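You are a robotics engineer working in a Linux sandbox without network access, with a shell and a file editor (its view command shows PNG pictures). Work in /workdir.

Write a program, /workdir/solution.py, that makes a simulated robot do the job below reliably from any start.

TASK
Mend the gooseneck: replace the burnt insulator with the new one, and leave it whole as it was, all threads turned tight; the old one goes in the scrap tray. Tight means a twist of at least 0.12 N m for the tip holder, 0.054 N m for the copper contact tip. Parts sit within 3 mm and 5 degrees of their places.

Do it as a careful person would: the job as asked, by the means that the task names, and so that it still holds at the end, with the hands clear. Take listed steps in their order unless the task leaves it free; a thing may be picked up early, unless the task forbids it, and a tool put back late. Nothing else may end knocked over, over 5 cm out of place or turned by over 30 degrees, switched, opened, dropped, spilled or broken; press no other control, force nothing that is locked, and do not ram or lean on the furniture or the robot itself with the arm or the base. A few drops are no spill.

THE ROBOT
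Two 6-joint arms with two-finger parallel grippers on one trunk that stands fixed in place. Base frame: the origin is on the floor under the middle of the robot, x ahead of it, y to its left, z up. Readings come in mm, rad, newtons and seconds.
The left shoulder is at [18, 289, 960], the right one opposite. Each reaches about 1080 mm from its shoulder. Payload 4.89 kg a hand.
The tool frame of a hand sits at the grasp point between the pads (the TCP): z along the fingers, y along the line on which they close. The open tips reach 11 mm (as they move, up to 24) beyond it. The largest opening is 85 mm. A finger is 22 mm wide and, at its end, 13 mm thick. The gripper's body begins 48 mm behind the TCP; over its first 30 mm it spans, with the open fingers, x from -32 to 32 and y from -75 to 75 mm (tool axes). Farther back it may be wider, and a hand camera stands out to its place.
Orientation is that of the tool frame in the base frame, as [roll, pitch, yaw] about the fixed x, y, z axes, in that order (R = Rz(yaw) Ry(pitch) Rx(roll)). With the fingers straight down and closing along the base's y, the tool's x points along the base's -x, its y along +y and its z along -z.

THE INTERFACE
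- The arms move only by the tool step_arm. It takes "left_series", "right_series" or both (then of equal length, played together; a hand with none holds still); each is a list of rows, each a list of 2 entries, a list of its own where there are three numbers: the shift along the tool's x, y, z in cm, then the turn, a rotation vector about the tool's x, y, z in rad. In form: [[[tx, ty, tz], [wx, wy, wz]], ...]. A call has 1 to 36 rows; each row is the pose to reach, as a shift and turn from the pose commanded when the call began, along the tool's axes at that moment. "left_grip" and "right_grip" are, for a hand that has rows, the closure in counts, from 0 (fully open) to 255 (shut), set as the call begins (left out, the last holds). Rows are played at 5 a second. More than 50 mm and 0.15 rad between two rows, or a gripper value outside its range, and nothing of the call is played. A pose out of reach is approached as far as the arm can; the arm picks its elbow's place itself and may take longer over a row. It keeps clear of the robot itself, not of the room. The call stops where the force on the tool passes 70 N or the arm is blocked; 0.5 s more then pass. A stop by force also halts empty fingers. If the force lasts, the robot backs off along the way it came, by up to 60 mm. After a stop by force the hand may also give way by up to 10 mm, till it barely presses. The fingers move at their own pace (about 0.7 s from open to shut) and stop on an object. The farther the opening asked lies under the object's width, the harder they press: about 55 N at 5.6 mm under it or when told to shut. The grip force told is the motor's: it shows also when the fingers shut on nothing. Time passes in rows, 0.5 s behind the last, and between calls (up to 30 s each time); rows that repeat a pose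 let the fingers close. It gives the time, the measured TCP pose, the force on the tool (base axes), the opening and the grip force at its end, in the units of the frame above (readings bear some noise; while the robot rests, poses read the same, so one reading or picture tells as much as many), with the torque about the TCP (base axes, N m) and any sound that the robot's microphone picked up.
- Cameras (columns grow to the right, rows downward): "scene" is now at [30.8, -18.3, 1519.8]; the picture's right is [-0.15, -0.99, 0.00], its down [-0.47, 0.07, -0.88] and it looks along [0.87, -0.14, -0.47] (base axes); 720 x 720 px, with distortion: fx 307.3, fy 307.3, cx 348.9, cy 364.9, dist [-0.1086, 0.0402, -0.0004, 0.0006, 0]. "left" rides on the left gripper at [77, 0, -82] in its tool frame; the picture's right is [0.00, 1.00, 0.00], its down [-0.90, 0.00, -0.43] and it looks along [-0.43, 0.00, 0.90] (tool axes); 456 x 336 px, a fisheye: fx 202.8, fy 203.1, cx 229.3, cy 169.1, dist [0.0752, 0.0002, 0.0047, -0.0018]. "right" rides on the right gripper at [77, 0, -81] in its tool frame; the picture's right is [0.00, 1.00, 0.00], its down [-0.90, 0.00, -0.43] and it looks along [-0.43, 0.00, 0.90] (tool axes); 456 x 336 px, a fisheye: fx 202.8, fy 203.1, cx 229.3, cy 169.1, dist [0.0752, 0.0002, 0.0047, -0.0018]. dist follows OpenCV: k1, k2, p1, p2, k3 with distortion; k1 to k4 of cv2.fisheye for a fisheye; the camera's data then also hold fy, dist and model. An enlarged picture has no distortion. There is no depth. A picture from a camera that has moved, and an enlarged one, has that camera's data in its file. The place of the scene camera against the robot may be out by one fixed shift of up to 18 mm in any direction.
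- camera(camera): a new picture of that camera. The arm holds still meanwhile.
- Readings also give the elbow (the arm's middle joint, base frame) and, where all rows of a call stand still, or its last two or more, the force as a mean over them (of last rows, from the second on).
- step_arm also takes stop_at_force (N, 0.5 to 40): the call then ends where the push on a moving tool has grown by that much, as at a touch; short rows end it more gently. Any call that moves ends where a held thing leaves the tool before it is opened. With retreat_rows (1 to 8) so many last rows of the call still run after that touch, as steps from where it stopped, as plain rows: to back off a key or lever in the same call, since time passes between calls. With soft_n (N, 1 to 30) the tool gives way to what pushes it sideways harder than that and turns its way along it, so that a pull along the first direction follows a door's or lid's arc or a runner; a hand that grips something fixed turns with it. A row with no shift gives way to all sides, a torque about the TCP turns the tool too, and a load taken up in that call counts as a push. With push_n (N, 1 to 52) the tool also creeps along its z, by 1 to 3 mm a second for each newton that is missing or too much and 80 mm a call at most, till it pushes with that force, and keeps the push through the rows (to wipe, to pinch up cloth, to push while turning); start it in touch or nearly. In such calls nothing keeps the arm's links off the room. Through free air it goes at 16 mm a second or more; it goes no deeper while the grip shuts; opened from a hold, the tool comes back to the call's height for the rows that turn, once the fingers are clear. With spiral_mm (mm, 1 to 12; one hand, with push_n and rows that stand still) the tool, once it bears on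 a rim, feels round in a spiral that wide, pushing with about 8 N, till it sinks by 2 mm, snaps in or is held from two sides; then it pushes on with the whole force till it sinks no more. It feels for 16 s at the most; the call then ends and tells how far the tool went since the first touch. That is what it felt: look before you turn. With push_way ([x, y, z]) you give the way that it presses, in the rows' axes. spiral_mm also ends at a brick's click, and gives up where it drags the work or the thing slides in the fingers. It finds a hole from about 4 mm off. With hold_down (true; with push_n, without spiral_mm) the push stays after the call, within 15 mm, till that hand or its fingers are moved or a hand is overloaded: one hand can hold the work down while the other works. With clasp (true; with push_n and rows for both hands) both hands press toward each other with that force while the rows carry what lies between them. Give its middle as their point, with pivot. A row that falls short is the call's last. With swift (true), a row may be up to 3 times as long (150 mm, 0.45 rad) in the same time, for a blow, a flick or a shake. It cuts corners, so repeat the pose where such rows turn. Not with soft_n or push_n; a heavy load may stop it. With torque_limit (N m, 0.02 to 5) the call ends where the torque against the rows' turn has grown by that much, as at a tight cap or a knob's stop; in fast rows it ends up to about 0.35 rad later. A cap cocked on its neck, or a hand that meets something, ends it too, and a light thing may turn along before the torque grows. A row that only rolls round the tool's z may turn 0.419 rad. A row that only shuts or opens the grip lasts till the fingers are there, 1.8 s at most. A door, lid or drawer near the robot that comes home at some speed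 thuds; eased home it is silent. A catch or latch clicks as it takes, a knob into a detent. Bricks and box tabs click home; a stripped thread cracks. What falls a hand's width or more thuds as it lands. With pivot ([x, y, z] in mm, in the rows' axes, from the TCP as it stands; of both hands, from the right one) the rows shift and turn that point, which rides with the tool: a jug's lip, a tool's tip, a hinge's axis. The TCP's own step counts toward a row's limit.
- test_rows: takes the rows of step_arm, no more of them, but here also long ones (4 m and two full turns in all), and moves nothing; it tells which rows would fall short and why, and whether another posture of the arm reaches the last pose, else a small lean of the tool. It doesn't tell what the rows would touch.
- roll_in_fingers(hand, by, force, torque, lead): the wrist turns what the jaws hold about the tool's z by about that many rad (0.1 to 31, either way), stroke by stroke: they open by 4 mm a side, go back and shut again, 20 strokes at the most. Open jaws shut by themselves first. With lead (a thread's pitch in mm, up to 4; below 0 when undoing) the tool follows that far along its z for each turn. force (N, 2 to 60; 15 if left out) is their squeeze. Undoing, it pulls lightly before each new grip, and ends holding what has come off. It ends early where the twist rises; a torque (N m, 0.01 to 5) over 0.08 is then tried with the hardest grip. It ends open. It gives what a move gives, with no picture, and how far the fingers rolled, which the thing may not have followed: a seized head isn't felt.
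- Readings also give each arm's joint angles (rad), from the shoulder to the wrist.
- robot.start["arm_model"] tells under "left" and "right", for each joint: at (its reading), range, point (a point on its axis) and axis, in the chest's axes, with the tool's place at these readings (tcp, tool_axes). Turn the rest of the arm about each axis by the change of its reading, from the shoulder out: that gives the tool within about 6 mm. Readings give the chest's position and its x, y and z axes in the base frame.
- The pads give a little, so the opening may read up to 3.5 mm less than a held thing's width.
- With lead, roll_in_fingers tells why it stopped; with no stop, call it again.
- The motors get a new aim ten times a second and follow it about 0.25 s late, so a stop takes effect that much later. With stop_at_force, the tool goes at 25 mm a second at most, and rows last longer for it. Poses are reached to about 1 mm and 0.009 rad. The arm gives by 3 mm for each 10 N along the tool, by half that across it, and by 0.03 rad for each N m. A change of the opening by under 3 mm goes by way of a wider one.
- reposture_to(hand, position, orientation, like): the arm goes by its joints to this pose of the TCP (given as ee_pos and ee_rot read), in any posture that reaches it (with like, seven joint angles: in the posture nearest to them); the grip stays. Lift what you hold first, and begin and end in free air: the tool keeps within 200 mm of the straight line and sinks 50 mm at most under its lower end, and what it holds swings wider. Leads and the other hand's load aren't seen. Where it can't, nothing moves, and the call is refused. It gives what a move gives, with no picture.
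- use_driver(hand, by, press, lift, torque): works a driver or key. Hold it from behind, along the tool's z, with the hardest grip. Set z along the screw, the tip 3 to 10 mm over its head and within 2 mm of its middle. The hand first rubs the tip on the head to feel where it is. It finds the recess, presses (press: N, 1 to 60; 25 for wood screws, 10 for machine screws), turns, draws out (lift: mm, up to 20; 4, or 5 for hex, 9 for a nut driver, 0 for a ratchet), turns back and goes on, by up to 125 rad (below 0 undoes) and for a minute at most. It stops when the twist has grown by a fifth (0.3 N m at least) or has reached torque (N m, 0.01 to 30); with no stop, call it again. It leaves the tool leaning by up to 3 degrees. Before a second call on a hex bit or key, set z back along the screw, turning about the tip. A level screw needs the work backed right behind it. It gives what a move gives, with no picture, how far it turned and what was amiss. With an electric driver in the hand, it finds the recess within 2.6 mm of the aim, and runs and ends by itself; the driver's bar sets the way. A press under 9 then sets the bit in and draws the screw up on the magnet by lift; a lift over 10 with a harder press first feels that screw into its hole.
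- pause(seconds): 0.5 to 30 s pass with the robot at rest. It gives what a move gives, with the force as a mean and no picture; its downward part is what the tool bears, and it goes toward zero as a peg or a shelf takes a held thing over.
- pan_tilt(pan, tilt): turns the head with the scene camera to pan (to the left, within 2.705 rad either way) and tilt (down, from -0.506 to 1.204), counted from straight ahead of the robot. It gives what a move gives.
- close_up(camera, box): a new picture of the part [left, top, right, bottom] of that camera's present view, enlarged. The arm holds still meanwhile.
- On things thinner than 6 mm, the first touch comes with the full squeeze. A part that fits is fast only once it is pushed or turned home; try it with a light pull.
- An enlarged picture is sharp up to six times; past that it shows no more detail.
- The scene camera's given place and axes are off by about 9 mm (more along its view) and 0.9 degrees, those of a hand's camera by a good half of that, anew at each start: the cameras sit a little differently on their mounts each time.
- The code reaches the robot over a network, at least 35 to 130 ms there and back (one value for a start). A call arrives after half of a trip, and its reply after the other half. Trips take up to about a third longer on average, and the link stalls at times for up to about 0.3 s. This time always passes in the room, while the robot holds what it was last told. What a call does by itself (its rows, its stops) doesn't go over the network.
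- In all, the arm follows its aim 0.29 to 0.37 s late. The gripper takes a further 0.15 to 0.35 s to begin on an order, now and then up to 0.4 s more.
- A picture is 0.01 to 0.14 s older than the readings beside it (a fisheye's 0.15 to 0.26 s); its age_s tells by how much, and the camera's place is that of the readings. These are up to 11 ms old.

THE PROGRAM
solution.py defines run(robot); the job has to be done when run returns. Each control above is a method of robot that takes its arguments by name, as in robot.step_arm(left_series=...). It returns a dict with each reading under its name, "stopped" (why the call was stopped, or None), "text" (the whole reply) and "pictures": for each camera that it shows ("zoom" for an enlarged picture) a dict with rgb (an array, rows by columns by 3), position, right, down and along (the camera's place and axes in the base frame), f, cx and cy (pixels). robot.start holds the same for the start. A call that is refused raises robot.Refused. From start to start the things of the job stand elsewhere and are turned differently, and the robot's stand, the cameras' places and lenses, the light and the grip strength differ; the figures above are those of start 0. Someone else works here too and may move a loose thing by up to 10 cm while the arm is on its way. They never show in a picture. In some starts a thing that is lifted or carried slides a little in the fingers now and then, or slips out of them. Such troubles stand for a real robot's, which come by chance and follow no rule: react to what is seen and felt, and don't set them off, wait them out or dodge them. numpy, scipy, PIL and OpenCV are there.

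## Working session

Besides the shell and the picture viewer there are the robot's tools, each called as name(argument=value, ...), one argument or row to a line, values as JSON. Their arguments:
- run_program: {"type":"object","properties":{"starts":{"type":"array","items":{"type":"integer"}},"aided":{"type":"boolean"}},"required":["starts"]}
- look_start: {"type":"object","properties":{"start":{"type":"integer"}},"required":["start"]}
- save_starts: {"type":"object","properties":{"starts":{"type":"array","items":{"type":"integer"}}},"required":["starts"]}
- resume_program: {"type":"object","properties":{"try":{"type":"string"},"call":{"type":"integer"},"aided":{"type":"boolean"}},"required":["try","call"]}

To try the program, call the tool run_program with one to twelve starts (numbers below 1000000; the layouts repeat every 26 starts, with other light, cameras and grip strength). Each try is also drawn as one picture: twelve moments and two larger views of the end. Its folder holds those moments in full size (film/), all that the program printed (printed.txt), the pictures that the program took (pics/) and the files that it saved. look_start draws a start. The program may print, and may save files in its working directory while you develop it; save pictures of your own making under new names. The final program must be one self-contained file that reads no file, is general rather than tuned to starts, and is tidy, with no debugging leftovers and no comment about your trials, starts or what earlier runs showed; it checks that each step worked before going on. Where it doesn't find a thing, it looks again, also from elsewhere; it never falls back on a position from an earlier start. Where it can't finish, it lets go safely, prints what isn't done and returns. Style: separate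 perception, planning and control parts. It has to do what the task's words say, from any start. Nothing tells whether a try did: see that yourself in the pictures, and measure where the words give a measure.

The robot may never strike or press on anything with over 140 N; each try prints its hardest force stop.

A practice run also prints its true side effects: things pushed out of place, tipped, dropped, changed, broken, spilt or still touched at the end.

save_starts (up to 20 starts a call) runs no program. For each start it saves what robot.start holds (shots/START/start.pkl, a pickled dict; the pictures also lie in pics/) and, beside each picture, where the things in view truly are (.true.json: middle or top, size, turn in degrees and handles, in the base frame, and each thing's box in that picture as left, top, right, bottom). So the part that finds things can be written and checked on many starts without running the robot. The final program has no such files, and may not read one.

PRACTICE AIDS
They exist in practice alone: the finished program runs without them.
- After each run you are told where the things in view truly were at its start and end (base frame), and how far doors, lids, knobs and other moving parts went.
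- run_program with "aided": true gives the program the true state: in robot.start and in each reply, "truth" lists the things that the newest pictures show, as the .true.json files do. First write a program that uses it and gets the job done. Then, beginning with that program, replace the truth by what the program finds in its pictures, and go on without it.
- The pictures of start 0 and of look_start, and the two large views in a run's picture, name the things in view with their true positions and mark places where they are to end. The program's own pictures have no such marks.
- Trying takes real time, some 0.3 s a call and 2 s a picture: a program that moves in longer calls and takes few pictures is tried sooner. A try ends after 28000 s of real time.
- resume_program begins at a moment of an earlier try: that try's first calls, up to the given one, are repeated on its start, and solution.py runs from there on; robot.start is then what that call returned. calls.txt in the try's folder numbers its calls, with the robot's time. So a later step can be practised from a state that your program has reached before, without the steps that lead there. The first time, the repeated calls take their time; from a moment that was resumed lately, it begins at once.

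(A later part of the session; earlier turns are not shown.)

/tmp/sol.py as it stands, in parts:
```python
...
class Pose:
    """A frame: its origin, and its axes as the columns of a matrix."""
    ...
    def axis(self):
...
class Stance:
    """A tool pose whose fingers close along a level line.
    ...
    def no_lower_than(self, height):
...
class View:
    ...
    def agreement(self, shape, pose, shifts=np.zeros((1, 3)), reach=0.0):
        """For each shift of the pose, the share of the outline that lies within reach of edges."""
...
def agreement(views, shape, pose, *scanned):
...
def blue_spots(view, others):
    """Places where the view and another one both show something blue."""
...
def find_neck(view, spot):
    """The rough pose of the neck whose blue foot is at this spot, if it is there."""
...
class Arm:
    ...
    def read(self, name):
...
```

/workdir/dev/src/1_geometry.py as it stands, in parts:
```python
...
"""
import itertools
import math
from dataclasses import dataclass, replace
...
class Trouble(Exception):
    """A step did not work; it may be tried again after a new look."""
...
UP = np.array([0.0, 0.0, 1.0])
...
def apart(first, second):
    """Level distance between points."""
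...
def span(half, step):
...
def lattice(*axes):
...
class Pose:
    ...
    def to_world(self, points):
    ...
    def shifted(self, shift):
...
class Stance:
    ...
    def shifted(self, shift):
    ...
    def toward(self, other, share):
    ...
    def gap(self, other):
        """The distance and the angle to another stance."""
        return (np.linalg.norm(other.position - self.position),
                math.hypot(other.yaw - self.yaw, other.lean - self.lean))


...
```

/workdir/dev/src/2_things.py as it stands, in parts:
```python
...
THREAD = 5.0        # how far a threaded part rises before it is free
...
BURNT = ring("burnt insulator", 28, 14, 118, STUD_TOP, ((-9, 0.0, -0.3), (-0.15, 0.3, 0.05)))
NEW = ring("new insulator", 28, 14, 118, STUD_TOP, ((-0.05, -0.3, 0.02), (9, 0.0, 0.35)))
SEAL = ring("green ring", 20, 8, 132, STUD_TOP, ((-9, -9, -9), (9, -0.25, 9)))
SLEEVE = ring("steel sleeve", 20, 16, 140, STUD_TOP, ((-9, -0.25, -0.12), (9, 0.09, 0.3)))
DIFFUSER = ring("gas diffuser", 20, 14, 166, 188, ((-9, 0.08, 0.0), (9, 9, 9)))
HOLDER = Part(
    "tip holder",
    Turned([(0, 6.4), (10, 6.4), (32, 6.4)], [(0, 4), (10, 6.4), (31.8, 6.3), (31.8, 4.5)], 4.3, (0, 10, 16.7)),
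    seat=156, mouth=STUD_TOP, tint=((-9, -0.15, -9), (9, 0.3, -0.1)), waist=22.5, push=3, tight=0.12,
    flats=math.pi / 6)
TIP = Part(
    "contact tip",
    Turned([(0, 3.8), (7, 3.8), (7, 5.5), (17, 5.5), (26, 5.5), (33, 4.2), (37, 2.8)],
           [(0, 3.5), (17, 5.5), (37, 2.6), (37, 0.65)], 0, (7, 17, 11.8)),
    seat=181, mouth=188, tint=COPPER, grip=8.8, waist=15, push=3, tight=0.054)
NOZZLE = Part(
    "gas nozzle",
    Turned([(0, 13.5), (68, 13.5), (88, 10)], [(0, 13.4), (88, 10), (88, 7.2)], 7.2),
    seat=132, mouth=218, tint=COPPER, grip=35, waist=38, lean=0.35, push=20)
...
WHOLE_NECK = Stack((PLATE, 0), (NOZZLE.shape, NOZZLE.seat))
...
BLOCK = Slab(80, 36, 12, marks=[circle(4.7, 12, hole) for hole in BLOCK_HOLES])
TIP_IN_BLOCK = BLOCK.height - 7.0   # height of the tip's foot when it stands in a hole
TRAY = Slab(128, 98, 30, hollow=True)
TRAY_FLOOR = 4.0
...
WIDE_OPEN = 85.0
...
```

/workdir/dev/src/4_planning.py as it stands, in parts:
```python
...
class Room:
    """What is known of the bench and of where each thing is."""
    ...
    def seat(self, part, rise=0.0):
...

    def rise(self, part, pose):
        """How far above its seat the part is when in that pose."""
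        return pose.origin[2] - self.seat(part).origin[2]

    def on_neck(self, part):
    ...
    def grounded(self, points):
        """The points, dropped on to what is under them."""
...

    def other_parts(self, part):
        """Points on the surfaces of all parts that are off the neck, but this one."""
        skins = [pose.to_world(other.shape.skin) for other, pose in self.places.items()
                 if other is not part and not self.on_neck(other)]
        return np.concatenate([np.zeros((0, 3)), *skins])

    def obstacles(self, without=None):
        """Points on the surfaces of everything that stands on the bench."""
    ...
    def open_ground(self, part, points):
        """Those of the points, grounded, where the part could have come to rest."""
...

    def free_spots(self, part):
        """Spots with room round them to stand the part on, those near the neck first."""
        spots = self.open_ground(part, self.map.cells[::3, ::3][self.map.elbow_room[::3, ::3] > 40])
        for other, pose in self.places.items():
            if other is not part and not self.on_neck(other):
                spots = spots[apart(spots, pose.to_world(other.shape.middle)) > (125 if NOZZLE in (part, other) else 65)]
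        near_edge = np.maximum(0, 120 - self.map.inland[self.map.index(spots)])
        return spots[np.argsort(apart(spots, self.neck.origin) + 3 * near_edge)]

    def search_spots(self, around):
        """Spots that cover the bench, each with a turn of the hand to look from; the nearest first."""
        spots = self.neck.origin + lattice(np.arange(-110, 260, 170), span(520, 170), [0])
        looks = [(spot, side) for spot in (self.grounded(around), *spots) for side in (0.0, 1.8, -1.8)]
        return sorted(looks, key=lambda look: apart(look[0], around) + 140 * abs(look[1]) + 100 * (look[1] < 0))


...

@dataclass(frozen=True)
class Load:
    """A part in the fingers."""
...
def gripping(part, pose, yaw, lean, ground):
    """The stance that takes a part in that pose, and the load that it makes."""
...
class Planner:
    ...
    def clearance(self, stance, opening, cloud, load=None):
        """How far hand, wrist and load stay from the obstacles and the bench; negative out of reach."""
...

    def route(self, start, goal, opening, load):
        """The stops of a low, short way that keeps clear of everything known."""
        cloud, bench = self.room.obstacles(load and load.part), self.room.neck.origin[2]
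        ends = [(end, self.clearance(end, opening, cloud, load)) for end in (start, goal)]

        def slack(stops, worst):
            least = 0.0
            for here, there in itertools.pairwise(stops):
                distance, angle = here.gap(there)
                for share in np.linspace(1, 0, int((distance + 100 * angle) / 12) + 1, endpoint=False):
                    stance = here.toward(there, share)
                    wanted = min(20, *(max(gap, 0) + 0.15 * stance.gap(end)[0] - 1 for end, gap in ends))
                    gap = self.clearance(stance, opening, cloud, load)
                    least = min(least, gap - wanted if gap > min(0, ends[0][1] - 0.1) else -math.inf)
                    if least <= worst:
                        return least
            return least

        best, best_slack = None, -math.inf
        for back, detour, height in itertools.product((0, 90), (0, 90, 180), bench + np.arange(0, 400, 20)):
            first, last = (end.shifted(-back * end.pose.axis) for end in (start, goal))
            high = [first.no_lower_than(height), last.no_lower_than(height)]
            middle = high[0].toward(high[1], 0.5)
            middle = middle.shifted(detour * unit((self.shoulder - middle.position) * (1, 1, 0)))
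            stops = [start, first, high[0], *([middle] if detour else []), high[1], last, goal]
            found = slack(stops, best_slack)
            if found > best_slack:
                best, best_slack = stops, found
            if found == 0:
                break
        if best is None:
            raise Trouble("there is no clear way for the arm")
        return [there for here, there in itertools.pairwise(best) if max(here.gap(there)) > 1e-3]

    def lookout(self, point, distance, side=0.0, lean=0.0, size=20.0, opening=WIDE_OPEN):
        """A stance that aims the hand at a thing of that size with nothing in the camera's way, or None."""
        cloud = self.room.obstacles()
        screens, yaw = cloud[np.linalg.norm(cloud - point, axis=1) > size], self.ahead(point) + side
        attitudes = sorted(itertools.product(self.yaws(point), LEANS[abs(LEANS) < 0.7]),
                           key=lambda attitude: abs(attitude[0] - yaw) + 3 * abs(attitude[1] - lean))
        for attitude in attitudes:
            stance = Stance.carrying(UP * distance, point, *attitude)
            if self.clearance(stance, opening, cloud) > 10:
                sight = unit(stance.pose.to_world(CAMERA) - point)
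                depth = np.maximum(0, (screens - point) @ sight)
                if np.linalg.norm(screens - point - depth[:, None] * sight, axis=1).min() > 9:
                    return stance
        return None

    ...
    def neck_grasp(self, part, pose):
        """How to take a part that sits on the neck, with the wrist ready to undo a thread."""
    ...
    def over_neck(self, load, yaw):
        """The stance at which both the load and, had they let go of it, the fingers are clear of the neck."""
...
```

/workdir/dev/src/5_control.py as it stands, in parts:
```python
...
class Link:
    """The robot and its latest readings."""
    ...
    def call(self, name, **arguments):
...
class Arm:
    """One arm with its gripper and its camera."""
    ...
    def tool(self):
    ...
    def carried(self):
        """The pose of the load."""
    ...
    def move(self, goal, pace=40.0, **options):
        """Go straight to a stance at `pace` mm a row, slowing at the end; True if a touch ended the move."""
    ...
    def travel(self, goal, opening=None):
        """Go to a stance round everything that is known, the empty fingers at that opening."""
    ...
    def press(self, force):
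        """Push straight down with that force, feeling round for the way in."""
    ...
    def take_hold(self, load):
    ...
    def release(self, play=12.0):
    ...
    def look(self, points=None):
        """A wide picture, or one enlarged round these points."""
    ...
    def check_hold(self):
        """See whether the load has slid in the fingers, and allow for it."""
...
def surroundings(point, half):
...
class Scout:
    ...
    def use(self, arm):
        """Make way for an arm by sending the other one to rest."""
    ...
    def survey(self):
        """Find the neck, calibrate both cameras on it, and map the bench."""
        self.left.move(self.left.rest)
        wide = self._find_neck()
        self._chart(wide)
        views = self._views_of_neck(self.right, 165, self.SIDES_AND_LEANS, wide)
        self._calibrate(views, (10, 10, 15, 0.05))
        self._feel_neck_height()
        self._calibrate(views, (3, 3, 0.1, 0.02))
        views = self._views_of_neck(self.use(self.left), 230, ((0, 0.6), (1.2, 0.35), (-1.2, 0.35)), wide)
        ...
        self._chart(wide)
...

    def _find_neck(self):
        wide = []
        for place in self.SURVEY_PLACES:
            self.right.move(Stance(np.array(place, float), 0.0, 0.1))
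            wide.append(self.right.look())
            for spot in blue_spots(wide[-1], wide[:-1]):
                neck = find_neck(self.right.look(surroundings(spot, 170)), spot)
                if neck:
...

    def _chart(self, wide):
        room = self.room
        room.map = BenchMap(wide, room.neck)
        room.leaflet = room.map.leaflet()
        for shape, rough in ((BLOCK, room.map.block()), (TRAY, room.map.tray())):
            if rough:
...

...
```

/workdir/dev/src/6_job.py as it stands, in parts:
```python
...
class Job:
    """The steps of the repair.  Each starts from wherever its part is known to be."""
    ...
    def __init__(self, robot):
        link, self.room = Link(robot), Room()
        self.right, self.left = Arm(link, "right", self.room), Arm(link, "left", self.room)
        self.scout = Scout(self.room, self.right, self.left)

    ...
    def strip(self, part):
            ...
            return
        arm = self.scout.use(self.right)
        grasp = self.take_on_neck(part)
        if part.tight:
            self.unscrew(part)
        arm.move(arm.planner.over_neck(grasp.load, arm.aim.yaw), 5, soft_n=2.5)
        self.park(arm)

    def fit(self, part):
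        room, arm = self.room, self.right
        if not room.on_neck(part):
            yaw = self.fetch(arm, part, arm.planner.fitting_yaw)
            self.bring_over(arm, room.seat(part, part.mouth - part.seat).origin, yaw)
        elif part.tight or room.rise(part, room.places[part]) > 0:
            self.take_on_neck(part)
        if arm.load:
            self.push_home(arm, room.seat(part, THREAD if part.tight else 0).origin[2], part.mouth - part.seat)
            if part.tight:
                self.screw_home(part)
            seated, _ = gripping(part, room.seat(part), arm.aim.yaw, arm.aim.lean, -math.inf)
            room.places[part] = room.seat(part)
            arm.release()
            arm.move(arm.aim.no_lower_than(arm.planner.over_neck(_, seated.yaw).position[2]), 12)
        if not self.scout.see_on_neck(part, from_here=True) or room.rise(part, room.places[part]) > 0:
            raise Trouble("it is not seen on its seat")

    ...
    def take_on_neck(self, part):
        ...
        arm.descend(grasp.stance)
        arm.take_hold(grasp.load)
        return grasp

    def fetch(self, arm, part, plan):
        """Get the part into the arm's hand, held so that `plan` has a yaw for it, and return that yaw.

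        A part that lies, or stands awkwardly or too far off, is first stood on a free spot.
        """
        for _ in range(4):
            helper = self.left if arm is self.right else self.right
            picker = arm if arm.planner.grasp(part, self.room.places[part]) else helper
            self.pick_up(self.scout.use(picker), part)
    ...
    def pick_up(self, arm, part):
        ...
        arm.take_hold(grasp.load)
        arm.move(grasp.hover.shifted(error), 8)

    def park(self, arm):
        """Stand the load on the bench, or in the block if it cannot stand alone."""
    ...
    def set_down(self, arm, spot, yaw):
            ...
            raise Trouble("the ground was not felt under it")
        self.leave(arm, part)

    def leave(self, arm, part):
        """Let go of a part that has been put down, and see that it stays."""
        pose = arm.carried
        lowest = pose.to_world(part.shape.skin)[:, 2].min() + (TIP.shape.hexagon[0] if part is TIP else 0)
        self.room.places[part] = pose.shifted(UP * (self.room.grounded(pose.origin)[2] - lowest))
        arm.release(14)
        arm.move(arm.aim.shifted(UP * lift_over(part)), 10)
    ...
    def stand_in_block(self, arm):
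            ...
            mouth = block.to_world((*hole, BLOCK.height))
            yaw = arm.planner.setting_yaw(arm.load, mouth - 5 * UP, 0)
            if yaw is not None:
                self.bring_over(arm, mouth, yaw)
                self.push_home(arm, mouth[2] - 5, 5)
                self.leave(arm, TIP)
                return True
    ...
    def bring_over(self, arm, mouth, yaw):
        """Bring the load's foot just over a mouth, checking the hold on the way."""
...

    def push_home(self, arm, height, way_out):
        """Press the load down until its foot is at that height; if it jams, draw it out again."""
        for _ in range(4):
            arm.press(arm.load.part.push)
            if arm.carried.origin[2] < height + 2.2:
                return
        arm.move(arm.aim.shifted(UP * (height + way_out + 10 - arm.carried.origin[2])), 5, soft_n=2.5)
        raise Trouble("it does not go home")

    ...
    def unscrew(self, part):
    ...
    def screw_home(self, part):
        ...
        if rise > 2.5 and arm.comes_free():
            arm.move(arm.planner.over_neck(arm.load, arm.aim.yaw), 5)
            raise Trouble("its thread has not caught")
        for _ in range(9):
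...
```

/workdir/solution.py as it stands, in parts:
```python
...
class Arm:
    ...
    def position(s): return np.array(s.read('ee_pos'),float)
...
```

```bash
cd /workdir/dev; python - <<'E'
import re
p='src/4_planning.py'; s=open(p).read()
a=s.index('    def route(self'); b=s.index('    def lookout(')
s=s[:a]+'''    def route(self, start, goal, opening, load):
        """The stops of a short way that keeps clear of everything known."""
        cloud = self.room.obstacles(load and load.part)
        ends = [(end, max(-6, self.clearance(end, opening, cloud, load))) for end in (start, goal)]

        def clear(stance, margin):
            wanted = min(margin, *(gap - 1 + 0.2 * stance.gap(end)[0] for end, gap in ends))
            return self.clearance(stance, opening, cloud, load) > wanted

        def open_leg(here, there, margin):
            shares = np.linspace(0, 1, int(here.effort(there) / 12) + 2)[1:]
            return all(clear(here.toward(there, share), margin) for share in (*shares[::4], *shares))

        if open_leg(start, goal, 22):
            return [goal]
        crossings = self.room.neck.origin + lattice((-220, -110, 0, 110), span(260, 130), (100, 170, 240, 320))
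        halts = [end.shifted(UP * rise) for end in (start, goal) for rise in (15, 30, 60, 100, 140, 175, 210)]
        halts += [end.shifted(-back * end.pose.axis) for end in (start, goal) for back in (40, 90)]
        halts += [replace(end, position=crossing) for end in (start, goal) for crossing in crossings]
        for margin in (22, 12, 3):
            stops = [start, goal, *(halt for halt in halts if clear(halt, margin))]
            way = shortest_way(stops, lambda here, there: open_leg(here, there, margin))
            if way:
                return way
        raise Trouble("there is no clear way for the arm")

'''+s[b:]
s=s.replace('''@dataclass(frozen=True)
class Load:''','''def shortest_way(stops, is_open):
    """The stops that lead from the first one to the second by open legs; None if there are none."""
    queue, reached = [(0.0, 0.0, 0, [])], set()
    while queue:
        _, cost, index, way = heapq.heappop(queue)
        if index in reached or way and not is_open(stops[way[-1]], stops[index]):
            continue
        if index == 1:
            return [stops[k] for k in (*way[1:], index)]
        reached.add(index)
        for k in set(range(len(stops))) - reached:
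            further = cost + stops[index].effort(stops[k]) + 30
            heapq.heappush(queue, (further + stops[k].effort(stops[1]), further, k, [*way, index]))
    return None


@dataclass(frozen=True)
class Load:''')
a=s.index('    def free_spots('); b=s.index('    def search_spots(')
s=s[:a]+'''    def free_spots(self, part):
        """Spots with room round them to stand the part on, those before and beside the neck first."""
        spots = self.open_ground(part, self.map.cells[::3, ::3][self.map.elbow_room[::3, ::3] > 40])
        for other, pose in self.places.items():
            if other is not part:
                gap = 110 if NOZZLE in (part, other) or self.on_neck(other) else 65
                spots = spots[apart(spots, pose.to_world(other.shape.middle)) > gap]
        near_edge = np.maximum(0, 110 - self.map.inland[self.map.index(spots)])
        behind = np.maximum(0, spots[:, 0] - self.neck.origin[0])
        return spots[np.argsort(apart(spots, self.neck.origin) + 3 * near_edge + 3 * behind)]

'''+s[b:]
open(p,'w').write(s)
p='src/1_geometry.py'; s=open(p).read()
s=s.replace('import itertools\n','import heapq\nimport itertools\n')
s=s.replace('''        return (np.linalg.norm(other.position - self.position),
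                math.hypot(other.yaw - self.yaw, other.lean - self.lean))
''','''        return math.dist(other.position, self.position), math.hypot(other.yaw - self.yaw, other.lean - self.lean)

    def effort(self, other):
        """About how far the hand's outer parts move on the way to another stance."""
        distance, angle = self.gap(other)
        return distance + 100 * angle
''')
open(p,'w').write(s)
E
python u6.py 0 1 v; python u6.py 1 3 | grep -v grasp
```

```text
== 013_start0 [ 890. -140.  740.] new [-97. -71.   0.] leaf (array([244.  , -35.68,   0.  ]), -0.02)
   route survey 0.0s (794,-157,973 y0.17 l0.63) 
   route survey 0.0s (900,-196,995 y1.74 l0.35) 
   route survey 0.4s (824,-116,1033 y2.79 l-0.35) (837,-121,995 y2.79 l-0.35) 
   route survey 0.4s (837,-121,1025 y2.79 l-0.35) (867,-144,1003 y0.17 l0.14) 
   route survey 0.0s (866,-89,995 y-1.14 l0.35) 
   route survey 0.3s (780,-140,1060 y-1.14 l0.35) (864,-162,1001 y-2.45 l-0.21) 
   route gas nozzle 0.2s (864,-162,1016 y-2.45 l-0.21) (882,-141,1030 y0.17 l0.35) 
   route park 1.1s (882,-141,1060 y0.17 l0.35) (890,-10,910 y0.17 l0.35) (854,-34,847 y0.30 l0.35) 
   gas nozzle grasp (882,-141,934 y0.17 l0.35) cl 7.0 park [-28. 108.   0.] (854,-34,802 y0.30 l0.35) 0.0s
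   route contact tip 1.3s (780,-140,1060 y-2.62 l-0.00) (890,-140,987 y-2.62 l-0.00) 
  tip yaw -0.1320683219810631
   route  0.5s (890,-270,980 y-2.62 l-0.00) (912,-398,795 y-0.13 l-0.00) 
   route gas diffuser 1.1s (890,-270,980 y-0.13 l-0.00) (890,-140,979 y0.17 l-0.00) (890,-140,964 y0.17 l-0.00) 
   route park 0.9s (780,-140,980 y0.00 l-0.00) (802,-284,811 y0.00 l-0.00) 
   gas diffuser grasp (890,-140,932 y0.17 l0.00) cl 5.5 park [ -88. -144.    0.] (802,-284,766 y0.00 l-0.00) 0.0s
   route tip holder 1.6s (802,-284,871 y0.00 l-0.00) (890,-140,987 y-2.09 l-0.00) (890,-140,957 y-2.09 l-0.00) 
   route park 0.8s (778,-140,951 y0.20 l-0.00) (778,-140,811 y0.20 l-0.00) 
   tip holder grasp (890,-140,922 y-2.09 l0.00) cl 2.2 park [-112.    0.    0.] (778,-140,766 y0.20 l-0.00) 0.0s
   route steel sleeve 0.9s (780,-140,910 y0.20 l-0.00) (890,-140,955 y0.17 l-0.00) (890,-140,940 y0.17 l-0.00) 
   route park 0.6s (890,-270,980 y0.17 l-0.00) (850,-332,811 y-0.06 l-0.00) 
   steel sleeve grasp (890,-140,906 y0.17 l0.00) cl 3.7 park [ -40. -192.    0.] (850,-332,766 y-0.06 l-0.00) 0.0s
   route green ring 1.2s (890,-270,910 y-0.06 l-0.00) (890,-140,980 y-0.06 l-0.00) (890,-140,940 y0.17 l-0.00) 
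   route park 0.9s (890,-140,970 y0.17 l-0.00) (802,64,841 y0.43 l-0.00) (802,64,811 y0.43 l-0.00) 
   green ring grasp (890,-140,898 y0.17 l0.00) cl 0.1 park [-88. 204.   0.] (802,64,766 y0.43 l-0.00) 0.0s
   route burnt insulator 0.9s (780,-10,910 y0.43 l-0.00) (890,-140,970 y0.17 l-0.00) (890,-140,940 y0.17 l-0.00) 
   route park 0.6s (890,-140,955 y0.17 l-0.00) (780,-140,910 y0.17 l-0.00) (754,-68,811 y0.30 l-0.00) 
   burnt insulator grasp (890,-140,884 y0.17 l0.00) cl 3.9 park [-136.   72.    0.] (754,-68,766 y0.30 l-0.00) 0.2s
   route fetch 0.2s (780,-140,840 y0.30 l-0.00) (793,-211,811 y0.10 l0.00) 
   new insulator grasp (793,-211,766 y0.10 l0.00) 46.0 fit yaw 0.17 0.3s
   route fit 1.0s (793,-211,911 y0.10 l0.00) (890,-140,955 y0.17 l-0.00) (890,-140,940 y0.17 l-0.00) 
   route fetch 0.5s (890,-140,970 y0.17 l-0.00) (780,-10,910 y0.17 l-0.00) (802,64,811 y0.43 l0.00) 
   green ring grasp (802,64,766 y0.43 l0.00) 38.0 fit yaw 0.17 0.2s
   route fit 1.0s (802,64,841 y0.43 l0.00) (890,-140,970 y0.17 l-0.00) (890,-140,940 y0.17 l-0.00) 
   route fetch 0.5s (890,-140,980 y0.17 l-0.00) (890,-270,910 y0.17 l-0.00) (850,-332,811 y-0.06 l0.00) 
   steel sleeve grasp (850,-332,766 y-0.06 l0.00) 38.0 fit yaw 0.17 0.2s
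   route fit 1.1s (890,-270,980 y-0.06 l0.00) (890,-140,940 y0.17 l-0.00) 
   route fetch 0.5s (890,-140,955 y0.17 l-0.00) (780,-140,910 y0.17 l-0.00) (778,-140,811 y0.20 l0.00) 
   tip holder grasp (778,-140,766 y0.20 l0.00) 34.7 fit yaw 2.97 0.1s
   route fit 1.2s (780,-140,840 y0.20 l0.00) (890,-140,980 y0.20 l0.00) (890,-140,940 y2.97 l-0.00) 
   route fetch 1.0s (890,-140,980 y0.00 l0.00) (780,-140,910 y0.00 l0.00) (802,-284,811 y0.00 l0.00) 
   gas diffuser grasp (802,-284,766 y0.00 l0.00) 38.0 fit yaw 0.17 0.2s
   route fit 2.0s (780,-140,980 y0.00 l0.00) (890,-140,964 y0.17 l-0.00) 
   route fetch 0.7s (890,-140,979 y0.17 l-0.00) (890,-270,980 y0.17 l-0.00) (912,-398,825 y-0.13 l0.00) 
   contact tip grasp (912,-398,780 y-0.13 l0.00) 23.8 fit yaw 2.97 0.6s
   route fit 1.4s (912,-398,865 y-0.13 l0.00) (890,-140,986 y2.97 l-0.00) (890,-140,971 y2.97 l-0.00) 
   route fetch 1.0s (780,-140,980 y2.97 l-0.00) (854,-34,929 y0.30 l0.35) (854,-34,869 y0.30 l0.35) 
   gas nozzle grasp (854,-34,802 y0.30 l0.35) 45.0 fit yaw 0.17 0.1s
   route fit 0.9s (854,-34,1044 y0.30 l0.35) (882,-141,1030 y0.17 l0.35) 
  left grasp (754,-68,766 y-0.45 l0.00) -0.046023388109205754
== 013_start15 [790. -90. 740.] new [-151. -109.    0.] leaf (array([164.81,  17.03,   0.  ]), -0.32)
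  tip yaw -0.08240263176508239
== 013_start16 [790. -40. 740.] new [-133.  -81.    0.] leaf (array([120.03, -11.04,   0.  ]), -0.06)
  tip yaw -0.01583030097820537
   route fit 2.2s (790,-40,1024 y0.32 l-0.00) (790,-40,964 y0.32 l-0.00) 
   route fit 2.0s (790,-40,1001 y3.12 l-0.00) (790,-40,971 y3.12 l-0.00) 
```

```bash
cd /workdir/dev; python - <<'E'
def sub(p,*pairs):
    s=open(p).read()
    for a,b in zip(pairs[::2],pairs[1::2]):
        assert s.count(a)==1,(p,a,s.count(a)); s=s.replace(a,b)
    open(p,'w').write(s)
sub('src/4_planning.py',
'''        cloud = self.room.obstacles(load and load.part)
        ends =''','''        if self.room.neck is None:
            return [goal]
        cloud = self.room.obstacles(load and load.part)
        ends =''',
'''    def other_parts(self, part):''','''    def dropped(self, part, pose):
        """The part's pose, lowered on to what is under it."""
        ground = self.grounded(pose.to_world(part.shape.middle))[2]
        return pose.shifted(UP * (ground - pose.to_world(part.shape.skin)[:, 2].min()))

    def other_parts(self, part):''')
sub('src/5_control.py',
'''        self.left.move(self.left.rest)
        wide = self._find_neck()''','''        wide = self._find_neck(self.use(self.right))''',
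'''    def _find_neck(self):
        wide = []
        for place in self.SURVEY_PLACES:
            self.right.move(Stance(np.array(place, float), 0.0, 0.1))
            wide.append(self.right.look())
            for spot in blue_spots(wide[-1], wide[:-1]):
                neck = find_neck(self.right.look(surroundings(spot, 170)), spot)''','''    def _find_neck(self, arm):
        wide = []
        for place in self.SURVEY_PLACES:
            arm.travel(Stance(np.array(place, float), 0.0, 0.1), WIDE_OPEN)
            wide.append(arm.look())
            for spot in blue_spots(wide[-1], wide[:-1]):
                neck = find_neck(arm.look(surroundings(spot, 170)), spot)''')
sub('src/2_things.py','''TIP_IN_BLOCK = BLOCK.height - 7.0   # height of the tip's foot when it stands in a hole
''','''TIP_SHANK = 7.0     # how deep the contact tip stands in a hole
''')
sub('src/6_job.py',
'''        room = self.room
        for arm in (self.right, self.left):
            if arm.aim.gap''','''        room = self.room
        self.link.call("pause", seconds=1)
        for arm in (self.right, self.left):
            if arm.aim.gap''',
'''        link, self.room = Link(robot), Room()
        self.right, self.left = Arm(link, "right", self.room), Arm(link, "left", self.room)''',
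'''        self.link, self.room = Link(robot), Room()
        self.right, self.left = Arm(self.link, "right", self.room), Arm(self.link, "left", self.room)''',
'''        arm = self.scout.use(self.right)
        grasp = self.take_on_neck(part)
        if part.tight:
            self.unscrew(part)
        arm.move(arm.planner.over_neck(grasp.load, arm.aim.yaw), 5, soft_n=2.5)
        self.park(arm)
''','''        self.take_on_neck(part)
        if part.tight:
            self.unscrew(part)
        self.draw_out(self.right, self.room.seat(part, part.mouth - part.seat).origin[2])
        self.park(self.right)
''',
'''            self.push_home(arm, room.seat(part, THREAD if part.tight else 0).origin[2], part.mouth - part.seat)
            if part.tight:
                self.screw_home(part)
            seated, _ = gripping(part, room.seat(part), arm.aim.yaw, arm.aim.lean, -math.inf)
            room.places[part] = room.seat(part)
            arm.release()
            arm.move(arm.aim.no_lower_than(arm.planner.over_neck(_, seated.yaw).position[2]), 12)
''','''            self.push_home(arm, mouth[2], part.mouth - part.seat - (THREAD if part.tight else 0))
            if part.tight:
                self.screw_home(part)
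            room.places[part] = room.seat(part)
            arm.release()
            arm.move(arm.aim.no_lower_than(arm.planner.neck_grasp(part, room.seat(part)).hover.position[2]), 12)
''',
'''        room, arm = self.room, self.right
        if not room.on_neck(part):
            yaw = self.fetch(arm, part, arm.planner.fitting_yaw)
            self.bring_over(arm, room.seat(part, part.mouth - part.seat).origin, yaw)
''','''        room, arm, mouth = self.room, self.right, self.room.mouth(part)
        if not room.on_neck(part):
            self.bring_over(arm, mouth, self.fetch(arm, part, arm.planner.fitting_yaw))
''',
'self.room.seat(part, part.mouth - part.seat).origin[2])','self.room.mouth(part)[2])',
'''        arm.take_hold(grasp.load)
        return grasp
''','''        arm.take_hold(grasp.load)

    def draw_out(self, arm, height):
        """Pull the load straight up until it is seen to be clear of that height."""
        for _ in range(3):
            arm.move(arm.aim.shifted(UP * (height + 10 - arm.carried.origin[2])), 5, soft_n=2.5)
            arm.check_hold()
            if arm.carried.origin[2] > height + 5:
                return
        raise Trouble("it does not come off")
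''',
'''        arm.move(grasp.hover.shifted(error), 8)
''','''        arm.move(grasp.hover.shifted(error), 8)
        arm.check_hold()
''',
'''        self.leave(arm, part)

    def leave(self, arm, part):
        """Let go of a part that has been put down, and see that it stays."""
        pose = arm.carried
        lowest = pose.to_world(part.shape.skin)[:, 2].min() + (TIP.shape.hexagon[0] if part is TIP else 0)
        self.room.places[part] = pose.shifted(UP * (self.room.grounded(pose.origin)[2] - lowest))
''','''        self.leave(arm, self.room.dropped(part, arm.carried))

    def leave(self, arm, pose):
        """Let go of a load that has been put down in that pose, and see that it stays."""
        part = arm.load.part
        self.room.places[part] = pose
''',
'''mouth - 5 * UP, 0)''','''mouth - TIP_SHANK * UP, 0)''',
'''                self.push_home(arm, mouth[2] - 5, 5)
                self.leave(arm, TIP)''','''                self.push_home(arm, mouth[2], TIP_SHANK)
                self.leave(arm, Pose(mouth - TIP_SHANK * UP))''',
'''    def push_home(self, arm, height, way_out):
        """Press the load down until its foot is at that height; if it jams, draw it out again."""
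        for _ in range(4):
            arm.press(arm.load.part.push)
            if arm.carried.origin[2] < height + 2.2:
                return
        arm.move(arm.aim.shifted(UP * (height + way_out + 10 - arm.carried.origin[2])), 5, soft_n=2.5)
''','''    def push_home(self, arm, height, depth):
        """Press the load down until its foot is that deep under a height; if it jams, draw it out again."""
        for _ in range(4):
            arm.press(arm.load.part.push)
            if arm.carried.origin[2] < height - depth + 2.2:
                return
        self.draw_out(arm, height)
''',
'''            arm.move(arm.planner.over_neck(arm.load, arm.aim.yaw), 5)
''','''            self.draw_out(arm, self.room.mouth(part)[2])
''')
sub('src/4_planning.py','''    def rise(self, part, pose):''','''    def mouth(self, part):
        """Where the part's foot is when it just leaves the neck."""
        return self.neck.origin + UP * part.mouth

    def rise(self, part, pose):''')
E
cat > wrap.py <<'E'


# ---------------- DEV WRAPPER ----------------
import json as _json, time as _time, traceback as _tb, pickle as _pk, functools as _ft
np.set_printoptions(precision=1, suppress=True, linewidth=200)
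_F = open('log.txt', 'w'); _S = dict(t=0.0, n=0, truth={}, pics=[], job=None, depth=0)
_KEY = {'nozzle': NOZZLE, 'copper': TIP, 'diffuser': DIFFUSER, 'holder': HOLDER, 'sleeve': SLEEVE, 'green': SEAL, 'burnt': BURNT, 'new': NEW}
def _log(*a): print(f"[{_S['n']:4d} {_S['t']:6.1f}]" + ' ' * _S['depth'], *a, file=_F, flush=True)
def _fmt(x):
    if isinstance(x, Stance): return f"S({x.position[0]:.1f},{x.position[1]:.1f},{x.position[2]:.1f} y{x.yaw:.2f} l{x.lean:.2f})"
    if isinstance(x, Pose): return f"P({x.origin[0]:.1f},{x.origin[1]:.1f},{x.origin[2]:.1f} y{x.yaw:.2f} t{math.degrees(math.acos(np.clip(x.axis[2],-1,1))):.0f})"
    if isinstance(x, Part): return x.name
    if isinstance(x, Arm): return x.side
    if isinstance(x, Load): return f"L({x.part.name} {_fmt(x.hold)} sq={x.square})"
    if isinstance(x, Grasp): return f"G({_fmt(x.stance)} op{x.opening:.0f} {_fmt(x.load)})"
    if isinstance(x, (float, np.floating)): return f"{x:.3f}".rstrip('0')
    if isinstance(x, (tuple, list)): return '(' + ' '.join(_fmt(v) for v in x[:8]) + ')'
    if isinstance(x, np.ndarray): return str(x) if x.size < 7 else f'arr{x.shape}'
    if isinstance(x, (bool, np.bool_, int, str, type(None))): return str(x)
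    return type(x).__name__
def _true(part):
    key = [k for k, v in _KEY.items() if v is part][0]
    for name, t in _S['truth'].items():
        if key in name: return t
def _cmp(part, pose):
    t = _true(part)
    if not t or pose is None: return ''
    return f"err={pose.to_world(part.shape.middle) - t['centre']} true={t['centre']} tilt={t['tilt']} age={_S['t'] - t['t']:.0f}"
def _state():
    job = _S['job']; room = job.room; pl = lambda p: p and (p.origin, p.axes)
    return dict(neck=pl(room.neck), leaflet=pl(room.leaflet), block=pl(room.fixtures.get(BLOCK)), tray=pl(room.fixtures.get(TRAY)),
                places={p.name: pl(q) for p, q in room.places.items()},
                arms={a.side: dict(aim=(a.aim.position, a.aim.yaw, a.aim.lean), error=a.eye.error.copy(), load=a.load and (a.load.part.name, pl(a.load.hold), a.load.square)) for a in (job.right, job.left)})
_call0 = Link.call
def _call(self, name, **kw):
    _S['n'] += 1
    r = _call0(self, name, **kw); _S['t'] = self.readings['t']
    for t in r.get('truth') or []: _S['truth'][t['name']] = dict(t, t=_S['t'])
    for l in r['text'].split('\n'):
        if l.startswith('heard'): _log('SOUND', l)
    if r.get('stopped'):
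        side = 'left' if 'left_series' in kw else 'right'
        _log('stop:', r['stopped'][:150], 'at', r.get(side + '_ee_pos'), 'F', r.get(side + '_force'))
    if name in ('camera', 'close_up'):
        s = kw['camera']; g = self.readings
        _S['pics'].append(dict(n=_S['n'], tag=_S.get('tag', ''), side=s, t=_S['t'], p=g[s + '_ee_pos'], rot=g[s + '_ee_rot'], opening=g[s + '_opening'], truth=r.get('truth'), state=_state()))
    return r
Link.call = _call
def _watch(cls, name, before=True, after=None, result=True):
    f = getattr(cls, name) if cls else globals()[name]
    @_ft.wraps(f)
    def g(*a, **k):
        args = ' '.join(_fmt(v) for v in (a[1:] if cls else a)); old = _S.get('tag', '')
        if before: _log(f'> {name} {args}'); _S['depth'] += 1
        _S['tag'] = f'{name} {args}'; t0 = _time.process_time()
        try: r = f(*a, **k)
        except Trouble as e:
            if not getattr(e, 'seen', 0):
                e.seen = 1; arm = _S['job'].right; _log('TROUBLE', e, '|', name, args, _fmt(arm.aim), 'open', arm.opening, arm.read('gripper_force'), 'F', arm.read('force'))
            raise
        finally:
            _S['tag'] = old
            if before: _S['depth'] -= 1
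        dt = _time.process_time() - t0
        extra = after(*a, r) if after else ''
        if extra is not None and (after or result and not before): _log(f'= {name}', '' if before else args, '->', _fmt(r), extra, f'cpu{dt:.0f}' if dt > 3 else '')
        return r
    if cls: setattr(cls, name, g)
    else: globals()[name] = g
for _n in 'strip fit scrap free_hands fetch pick_up park set_down bring_over unscrew screw_home take_on_neck stand_in_block draw_out withdraw'.split(): _watch(Job, _n)
_watch(Job, 'push_home', True, lambda j, arm, h, d, r: f'over={arm.carried.origin[2] - h + d:.1f} xy={arm.carried.origin[:2] - j.room.neck.origin[:2]}')
_watch(Job, 'tighten', True, lambda j, p, r: f'open={j.right.opening}')
_watch(Job, 'stroke', False, lambda j, *a: f'{_fmt(j.right.aim)} open={j.right.opening} F={j.right.read("force")}')
_watch(Scout, 'survey', True, lambda s, r: f'{_fmt(s.room.neck)} leaflet {_fmt(s.room.leaflet)} {[_fmt(p) for p in s.room.fixtures.values()]}')
_watch(Scout, '_calibrate', False, lambda s, *a: f'{_fmt(s.room.neck)} {_cmp(NOZZLE, s.room.seat(NOZZLE))} eye={a[0][0].eye.error * (1, 1, 1, 1e3, 1e3, 1e3)} fit={agreement(a[0], WHOLE_NECK, s.room.neck)[0]:.2f}')
_watch(Scout, '_feel_neck_height', False, lambda s, r: _fmt(s.room.neck))
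_watch(Scout, 'find_fixture', False)
_watch(Scout, 'see', False, lambda s, arm, p, d, r: f"fit={_S['fit']:.2f} " + _cmp(p, r))
_watch(Scout, 'see_on_neck', False, lambda s, p, *a: f"{_fmt(_S['axis'])} " + _cmp(p, s.room.places.get(p)))
_watch(Scout, 'search', True, lambda s, p, r: _fmt(s.room.places[p]) + ' ' + _cmp(p, s.room.places[p]))
_watch(Scout, '_confirm', False)
_watch(Arm, 'check_hold', False, lambda a, r: f"{_fmt(a.load)} open={a.opening} " + _cmp(a.load.part, a.carried))
_watch(Arm, 'take_hold', False, lambda a, l, r: f"open={a.opening} gf={a.read('gripper_force')} at {_fmt(a.tool)}")
_watch(Arm, 'twist', False); _watch(Arm, 'comes_free', False); _watch(Arm, 'touch_down', False, lambda a, s, *r: f'dz={a.tool.origin[2] - s.position[2]:.1f}')
_watch(Arm, 'travel', False, lambda *a: None); _watch(Arm, 'descend', False, lambda *a: None); _watch(Arm, 'move', False, lambda *a: None)
_watch(Planner, 'route', False, lambda *a: '' if _VERBOSE else None); _watch(Planner, 'grasp', False, lambda *a: '' if _VERBOSE else None)
_watch(None, 'find_near', False, lambda *a: _S.update(fit=a[-1][1])); _watch(None, 'find_on_axis', False, lambda *a: _S.update(axis=a[-1]))
_watch(None, 'best_fit', False); _watch(None, 'find_neck', False)
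_VERBOSE = False
def run(robot):
    job = _S['job'] = Job(robot)
    try: job.run()
    except Exception:
        _log(_tb.format_exc()); print(_tb.format_exc()[-900:])
    finally:
        _log('END'); _pk.dump(_S['pics'], open('pics.pkl', 'wb'))
E
cat > mk.sh <<'E'
#!/bin/sh
cd /workdir/dev
if [ "$1" = final ]; then cat src/*.py > /workdir/solution.py; else cat src/*.py wrap.py > /workdir/solution.py; fi
python -c "
import os; os.chdir('/tmp'); exec(compile(open('/workdir/solution.py').read(),'solution.py','exec'))" && python -m pyflakes /workdir/solution.py 2>/dev/null | head
E
chmod +x mk.sh; ./mk.sh
```

```text
(no output)
```

run_program(
  starts=[0,1,9,13,16,20],
  aided=true,
)

```text
start 0: the program ran to its end; ended at 1086 s after 614 calls; force stops 0; side effects: none; picture: runs/015_start0/film.png
truly, at the start (base frame, mm): new insulator middle [793.0, -211.0, 747.0], turned -23.0 degrees; long nozzle middle [890.0, -140.0, 916.0], turned -90.0 degrees; burnt insulator middle [890.0, -140.0, 865.0], turned -90.0 degrees; neck scrap top [890.0, 210.0, 744.0], turned -90.0 degrees
truly, at the end (base frame, mm): new insulator middle [890.0, -140.0, 865.0], turned -21.0 degrees; long nozzle middle [889.0, -140.0, 916.0], turned -95.0 degrees; burnt insulator middle [890.0, 211.0, 751.0], turned -65.0 degrees; neck scrap top [890.0, 210.0, 744.0], turned -90.0 degrees
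Done: the neck is whole and tight, and the burnt insulator is in the scrap tray.

start 1: the program ran to its end; ended at 1151 s after 669 calls; force stops 0; side effects: none; picture: runs/015_start1/film.png
truly, at the start (base frame, mm): new insulator middle [840.0, -123.0, 747.0], turned 68.0 degrees; long nozzle middle [790.0, -190.0, 916.0], turned -90.0 degrees; burnt insulator middle [790.0, -190.0, 865.0], turned -90.0 degrees; neck scrap top [790.0, 160.0, 744.0], turned -90.0 degrees
truly, at the end (base frame, mm): new insulator middle [790.0, -190.0, 865.0], turned 62.0 degrees; long nozzle middle [790.0, -190.0, 916.0], turned -96.0 degrees; burnt insulator middle [792.0, 156.0, 751.0], turned -66.0 degrees; neck scrap top [790.0, 160.0, 744.0], turned -90.0 degrees
Done: the neck is whole and tight, and the burnt insulator is in the scrap tray.

start 9: the program ran to its end; ended at 1902 s after 889 calls; force stops 0; side effects: none; picture: runs/015_start9/film.png
truly, at the start (base frame, mm): new insulator middle [800.0, -356.0, 747.0], turned -107.0 degrees; long nozzle middle [790.0, -40.0, 916.0], turned -90.0 degrees; burnt insulator middle [790.0, -40.0, 865.0], turned -90.0 degrees; neck scrap top [769.0, 58.0, 744.0], turned -164.0 degrees
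truly, at the end (base frame, mm): new insulator middle [790.0, -40.0, 865.0], turned -88.0 degrees; long nozzle middle [789.0, -40.0, 917.0], turned -86.0 degrees; burnt insulator middle [703.0, 211.0, 747.0], turned -73.0 degrees; neck scrap top [769.0, 58.0, 744.0], turned -164.0 degrees
While trying to take off the steel sleeve: it slipped out of the fingers.
While trying to fit the gas nozzle: it is not seen on its seat.
While trying to fit the gas nozzle: it is not where it was.
While trying to fit the gas nozzle: it is not where it was.
While trying to fit the gas nozzle: it is not where it was.
While trying to fit the gas nozzle: it is not where it was.
While trying to fit the gas nozzle: it is not where it was.
While trying to fit the gas nozzle: the fingers cannot get at it.
Stopped: could not fit the gas nozzle. Not done: fit the gas nozzle; scrap the burnt insulator.

start 13: the program ran to its end; ended at 1119 s after 618 calls; force stops 0; side effects: none; picture: runs/015_start13/film.png
truly, at the start (base frame, mm): new insulator middle [856.0, 21.0, 747.0], turned -76.0 degrees; long nozzle middle [840.0, -40.0, 916.0], turned -90.0 degrees; burnt insulator middle [840.0, -40.0, 865.0], turned -90.0 degrees; neck scrap top [840.0, 310.0, 744.0], turned -90.0 degrees
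truly, at the end (base frame, mm): new insulator middle [840.0, -40.0, 865.0], turned 24.0 degrees; long nozzle middle [840.0, -41.0, 916.0], turned -90.0 degrees; burnt insulator middle [840.0, 309.0, 751.0], turned -66.0 degrees; neck scrap top [840.0, 310.0, 744.0], turned -90.0 degrees
Done: the neck is whole and tight, and the burnt insulator is in the scrap tray.

start 16: the program ran to its end; ended at 1195 s after 659 calls; force stops 0; side effects: none; picture: runs/015_start16/film.png
truly, at the start (base frame, mm): new insulator middle [657.0, -121.0, 747.0], turned -121.0 degrees; long nozzle middle [790.0, -40.0, 916.0], turned -90.0 degrees; burnt insulator middle [790.0, -40.0, 865.0], turned -90.0 degrees; neck scrap top [790.0, 310.0, 744.0], turned -90.0 degrees
truly, at the end (base frame, mm): new insulator middle [790.0, -40.0, 865.0], turned -120.0 degrees; long nozzle middle [790.0, -41.0, 916.0], turned -89.0 degrees; burnt insulator middle [792.0, 306.0, 751.0], turned -57.0 degrees; neck scrap top [790.0, 310.0, 744.0], turned -90.0 degrees
Done: the neck is whole and tight, and the burnt insulator is in the scrap tray.

start 20: the program ran to its end; ended at 1090 s after 608 calls; force stops 0; side effects: none; picture: runs/015_start20/film.png
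truly, at the start (base frame, mm): new insulator middle [646.0, -447.0, 747.0], turned -28.0 degrees; long nozzle middle [790.0, -190.0, 916.0], turned -90.0 degrees; burnt insulator middle [790.0, -190.0, 865.0], turned -90.0 degrees; neck scrap top [790.0, 160.0, 744.0], turned -90.0 degrees
truly, at the end (base frame, mm): new insulator middle [790.0, -190.0, 865.0], turned -5.0 degrees; long nozzle middle [791.0, -190.0, 916.0], turned -98.0 degrees; burnt insulator middle [786.0, 156.0, 751.0], turned -62.0 degrees; neck scrap top [790.0, 160.0, 744.0], turned -90.0 degrees
Done: the neck is whole and tight, and the burnt insulator is in the scrap tray.
```

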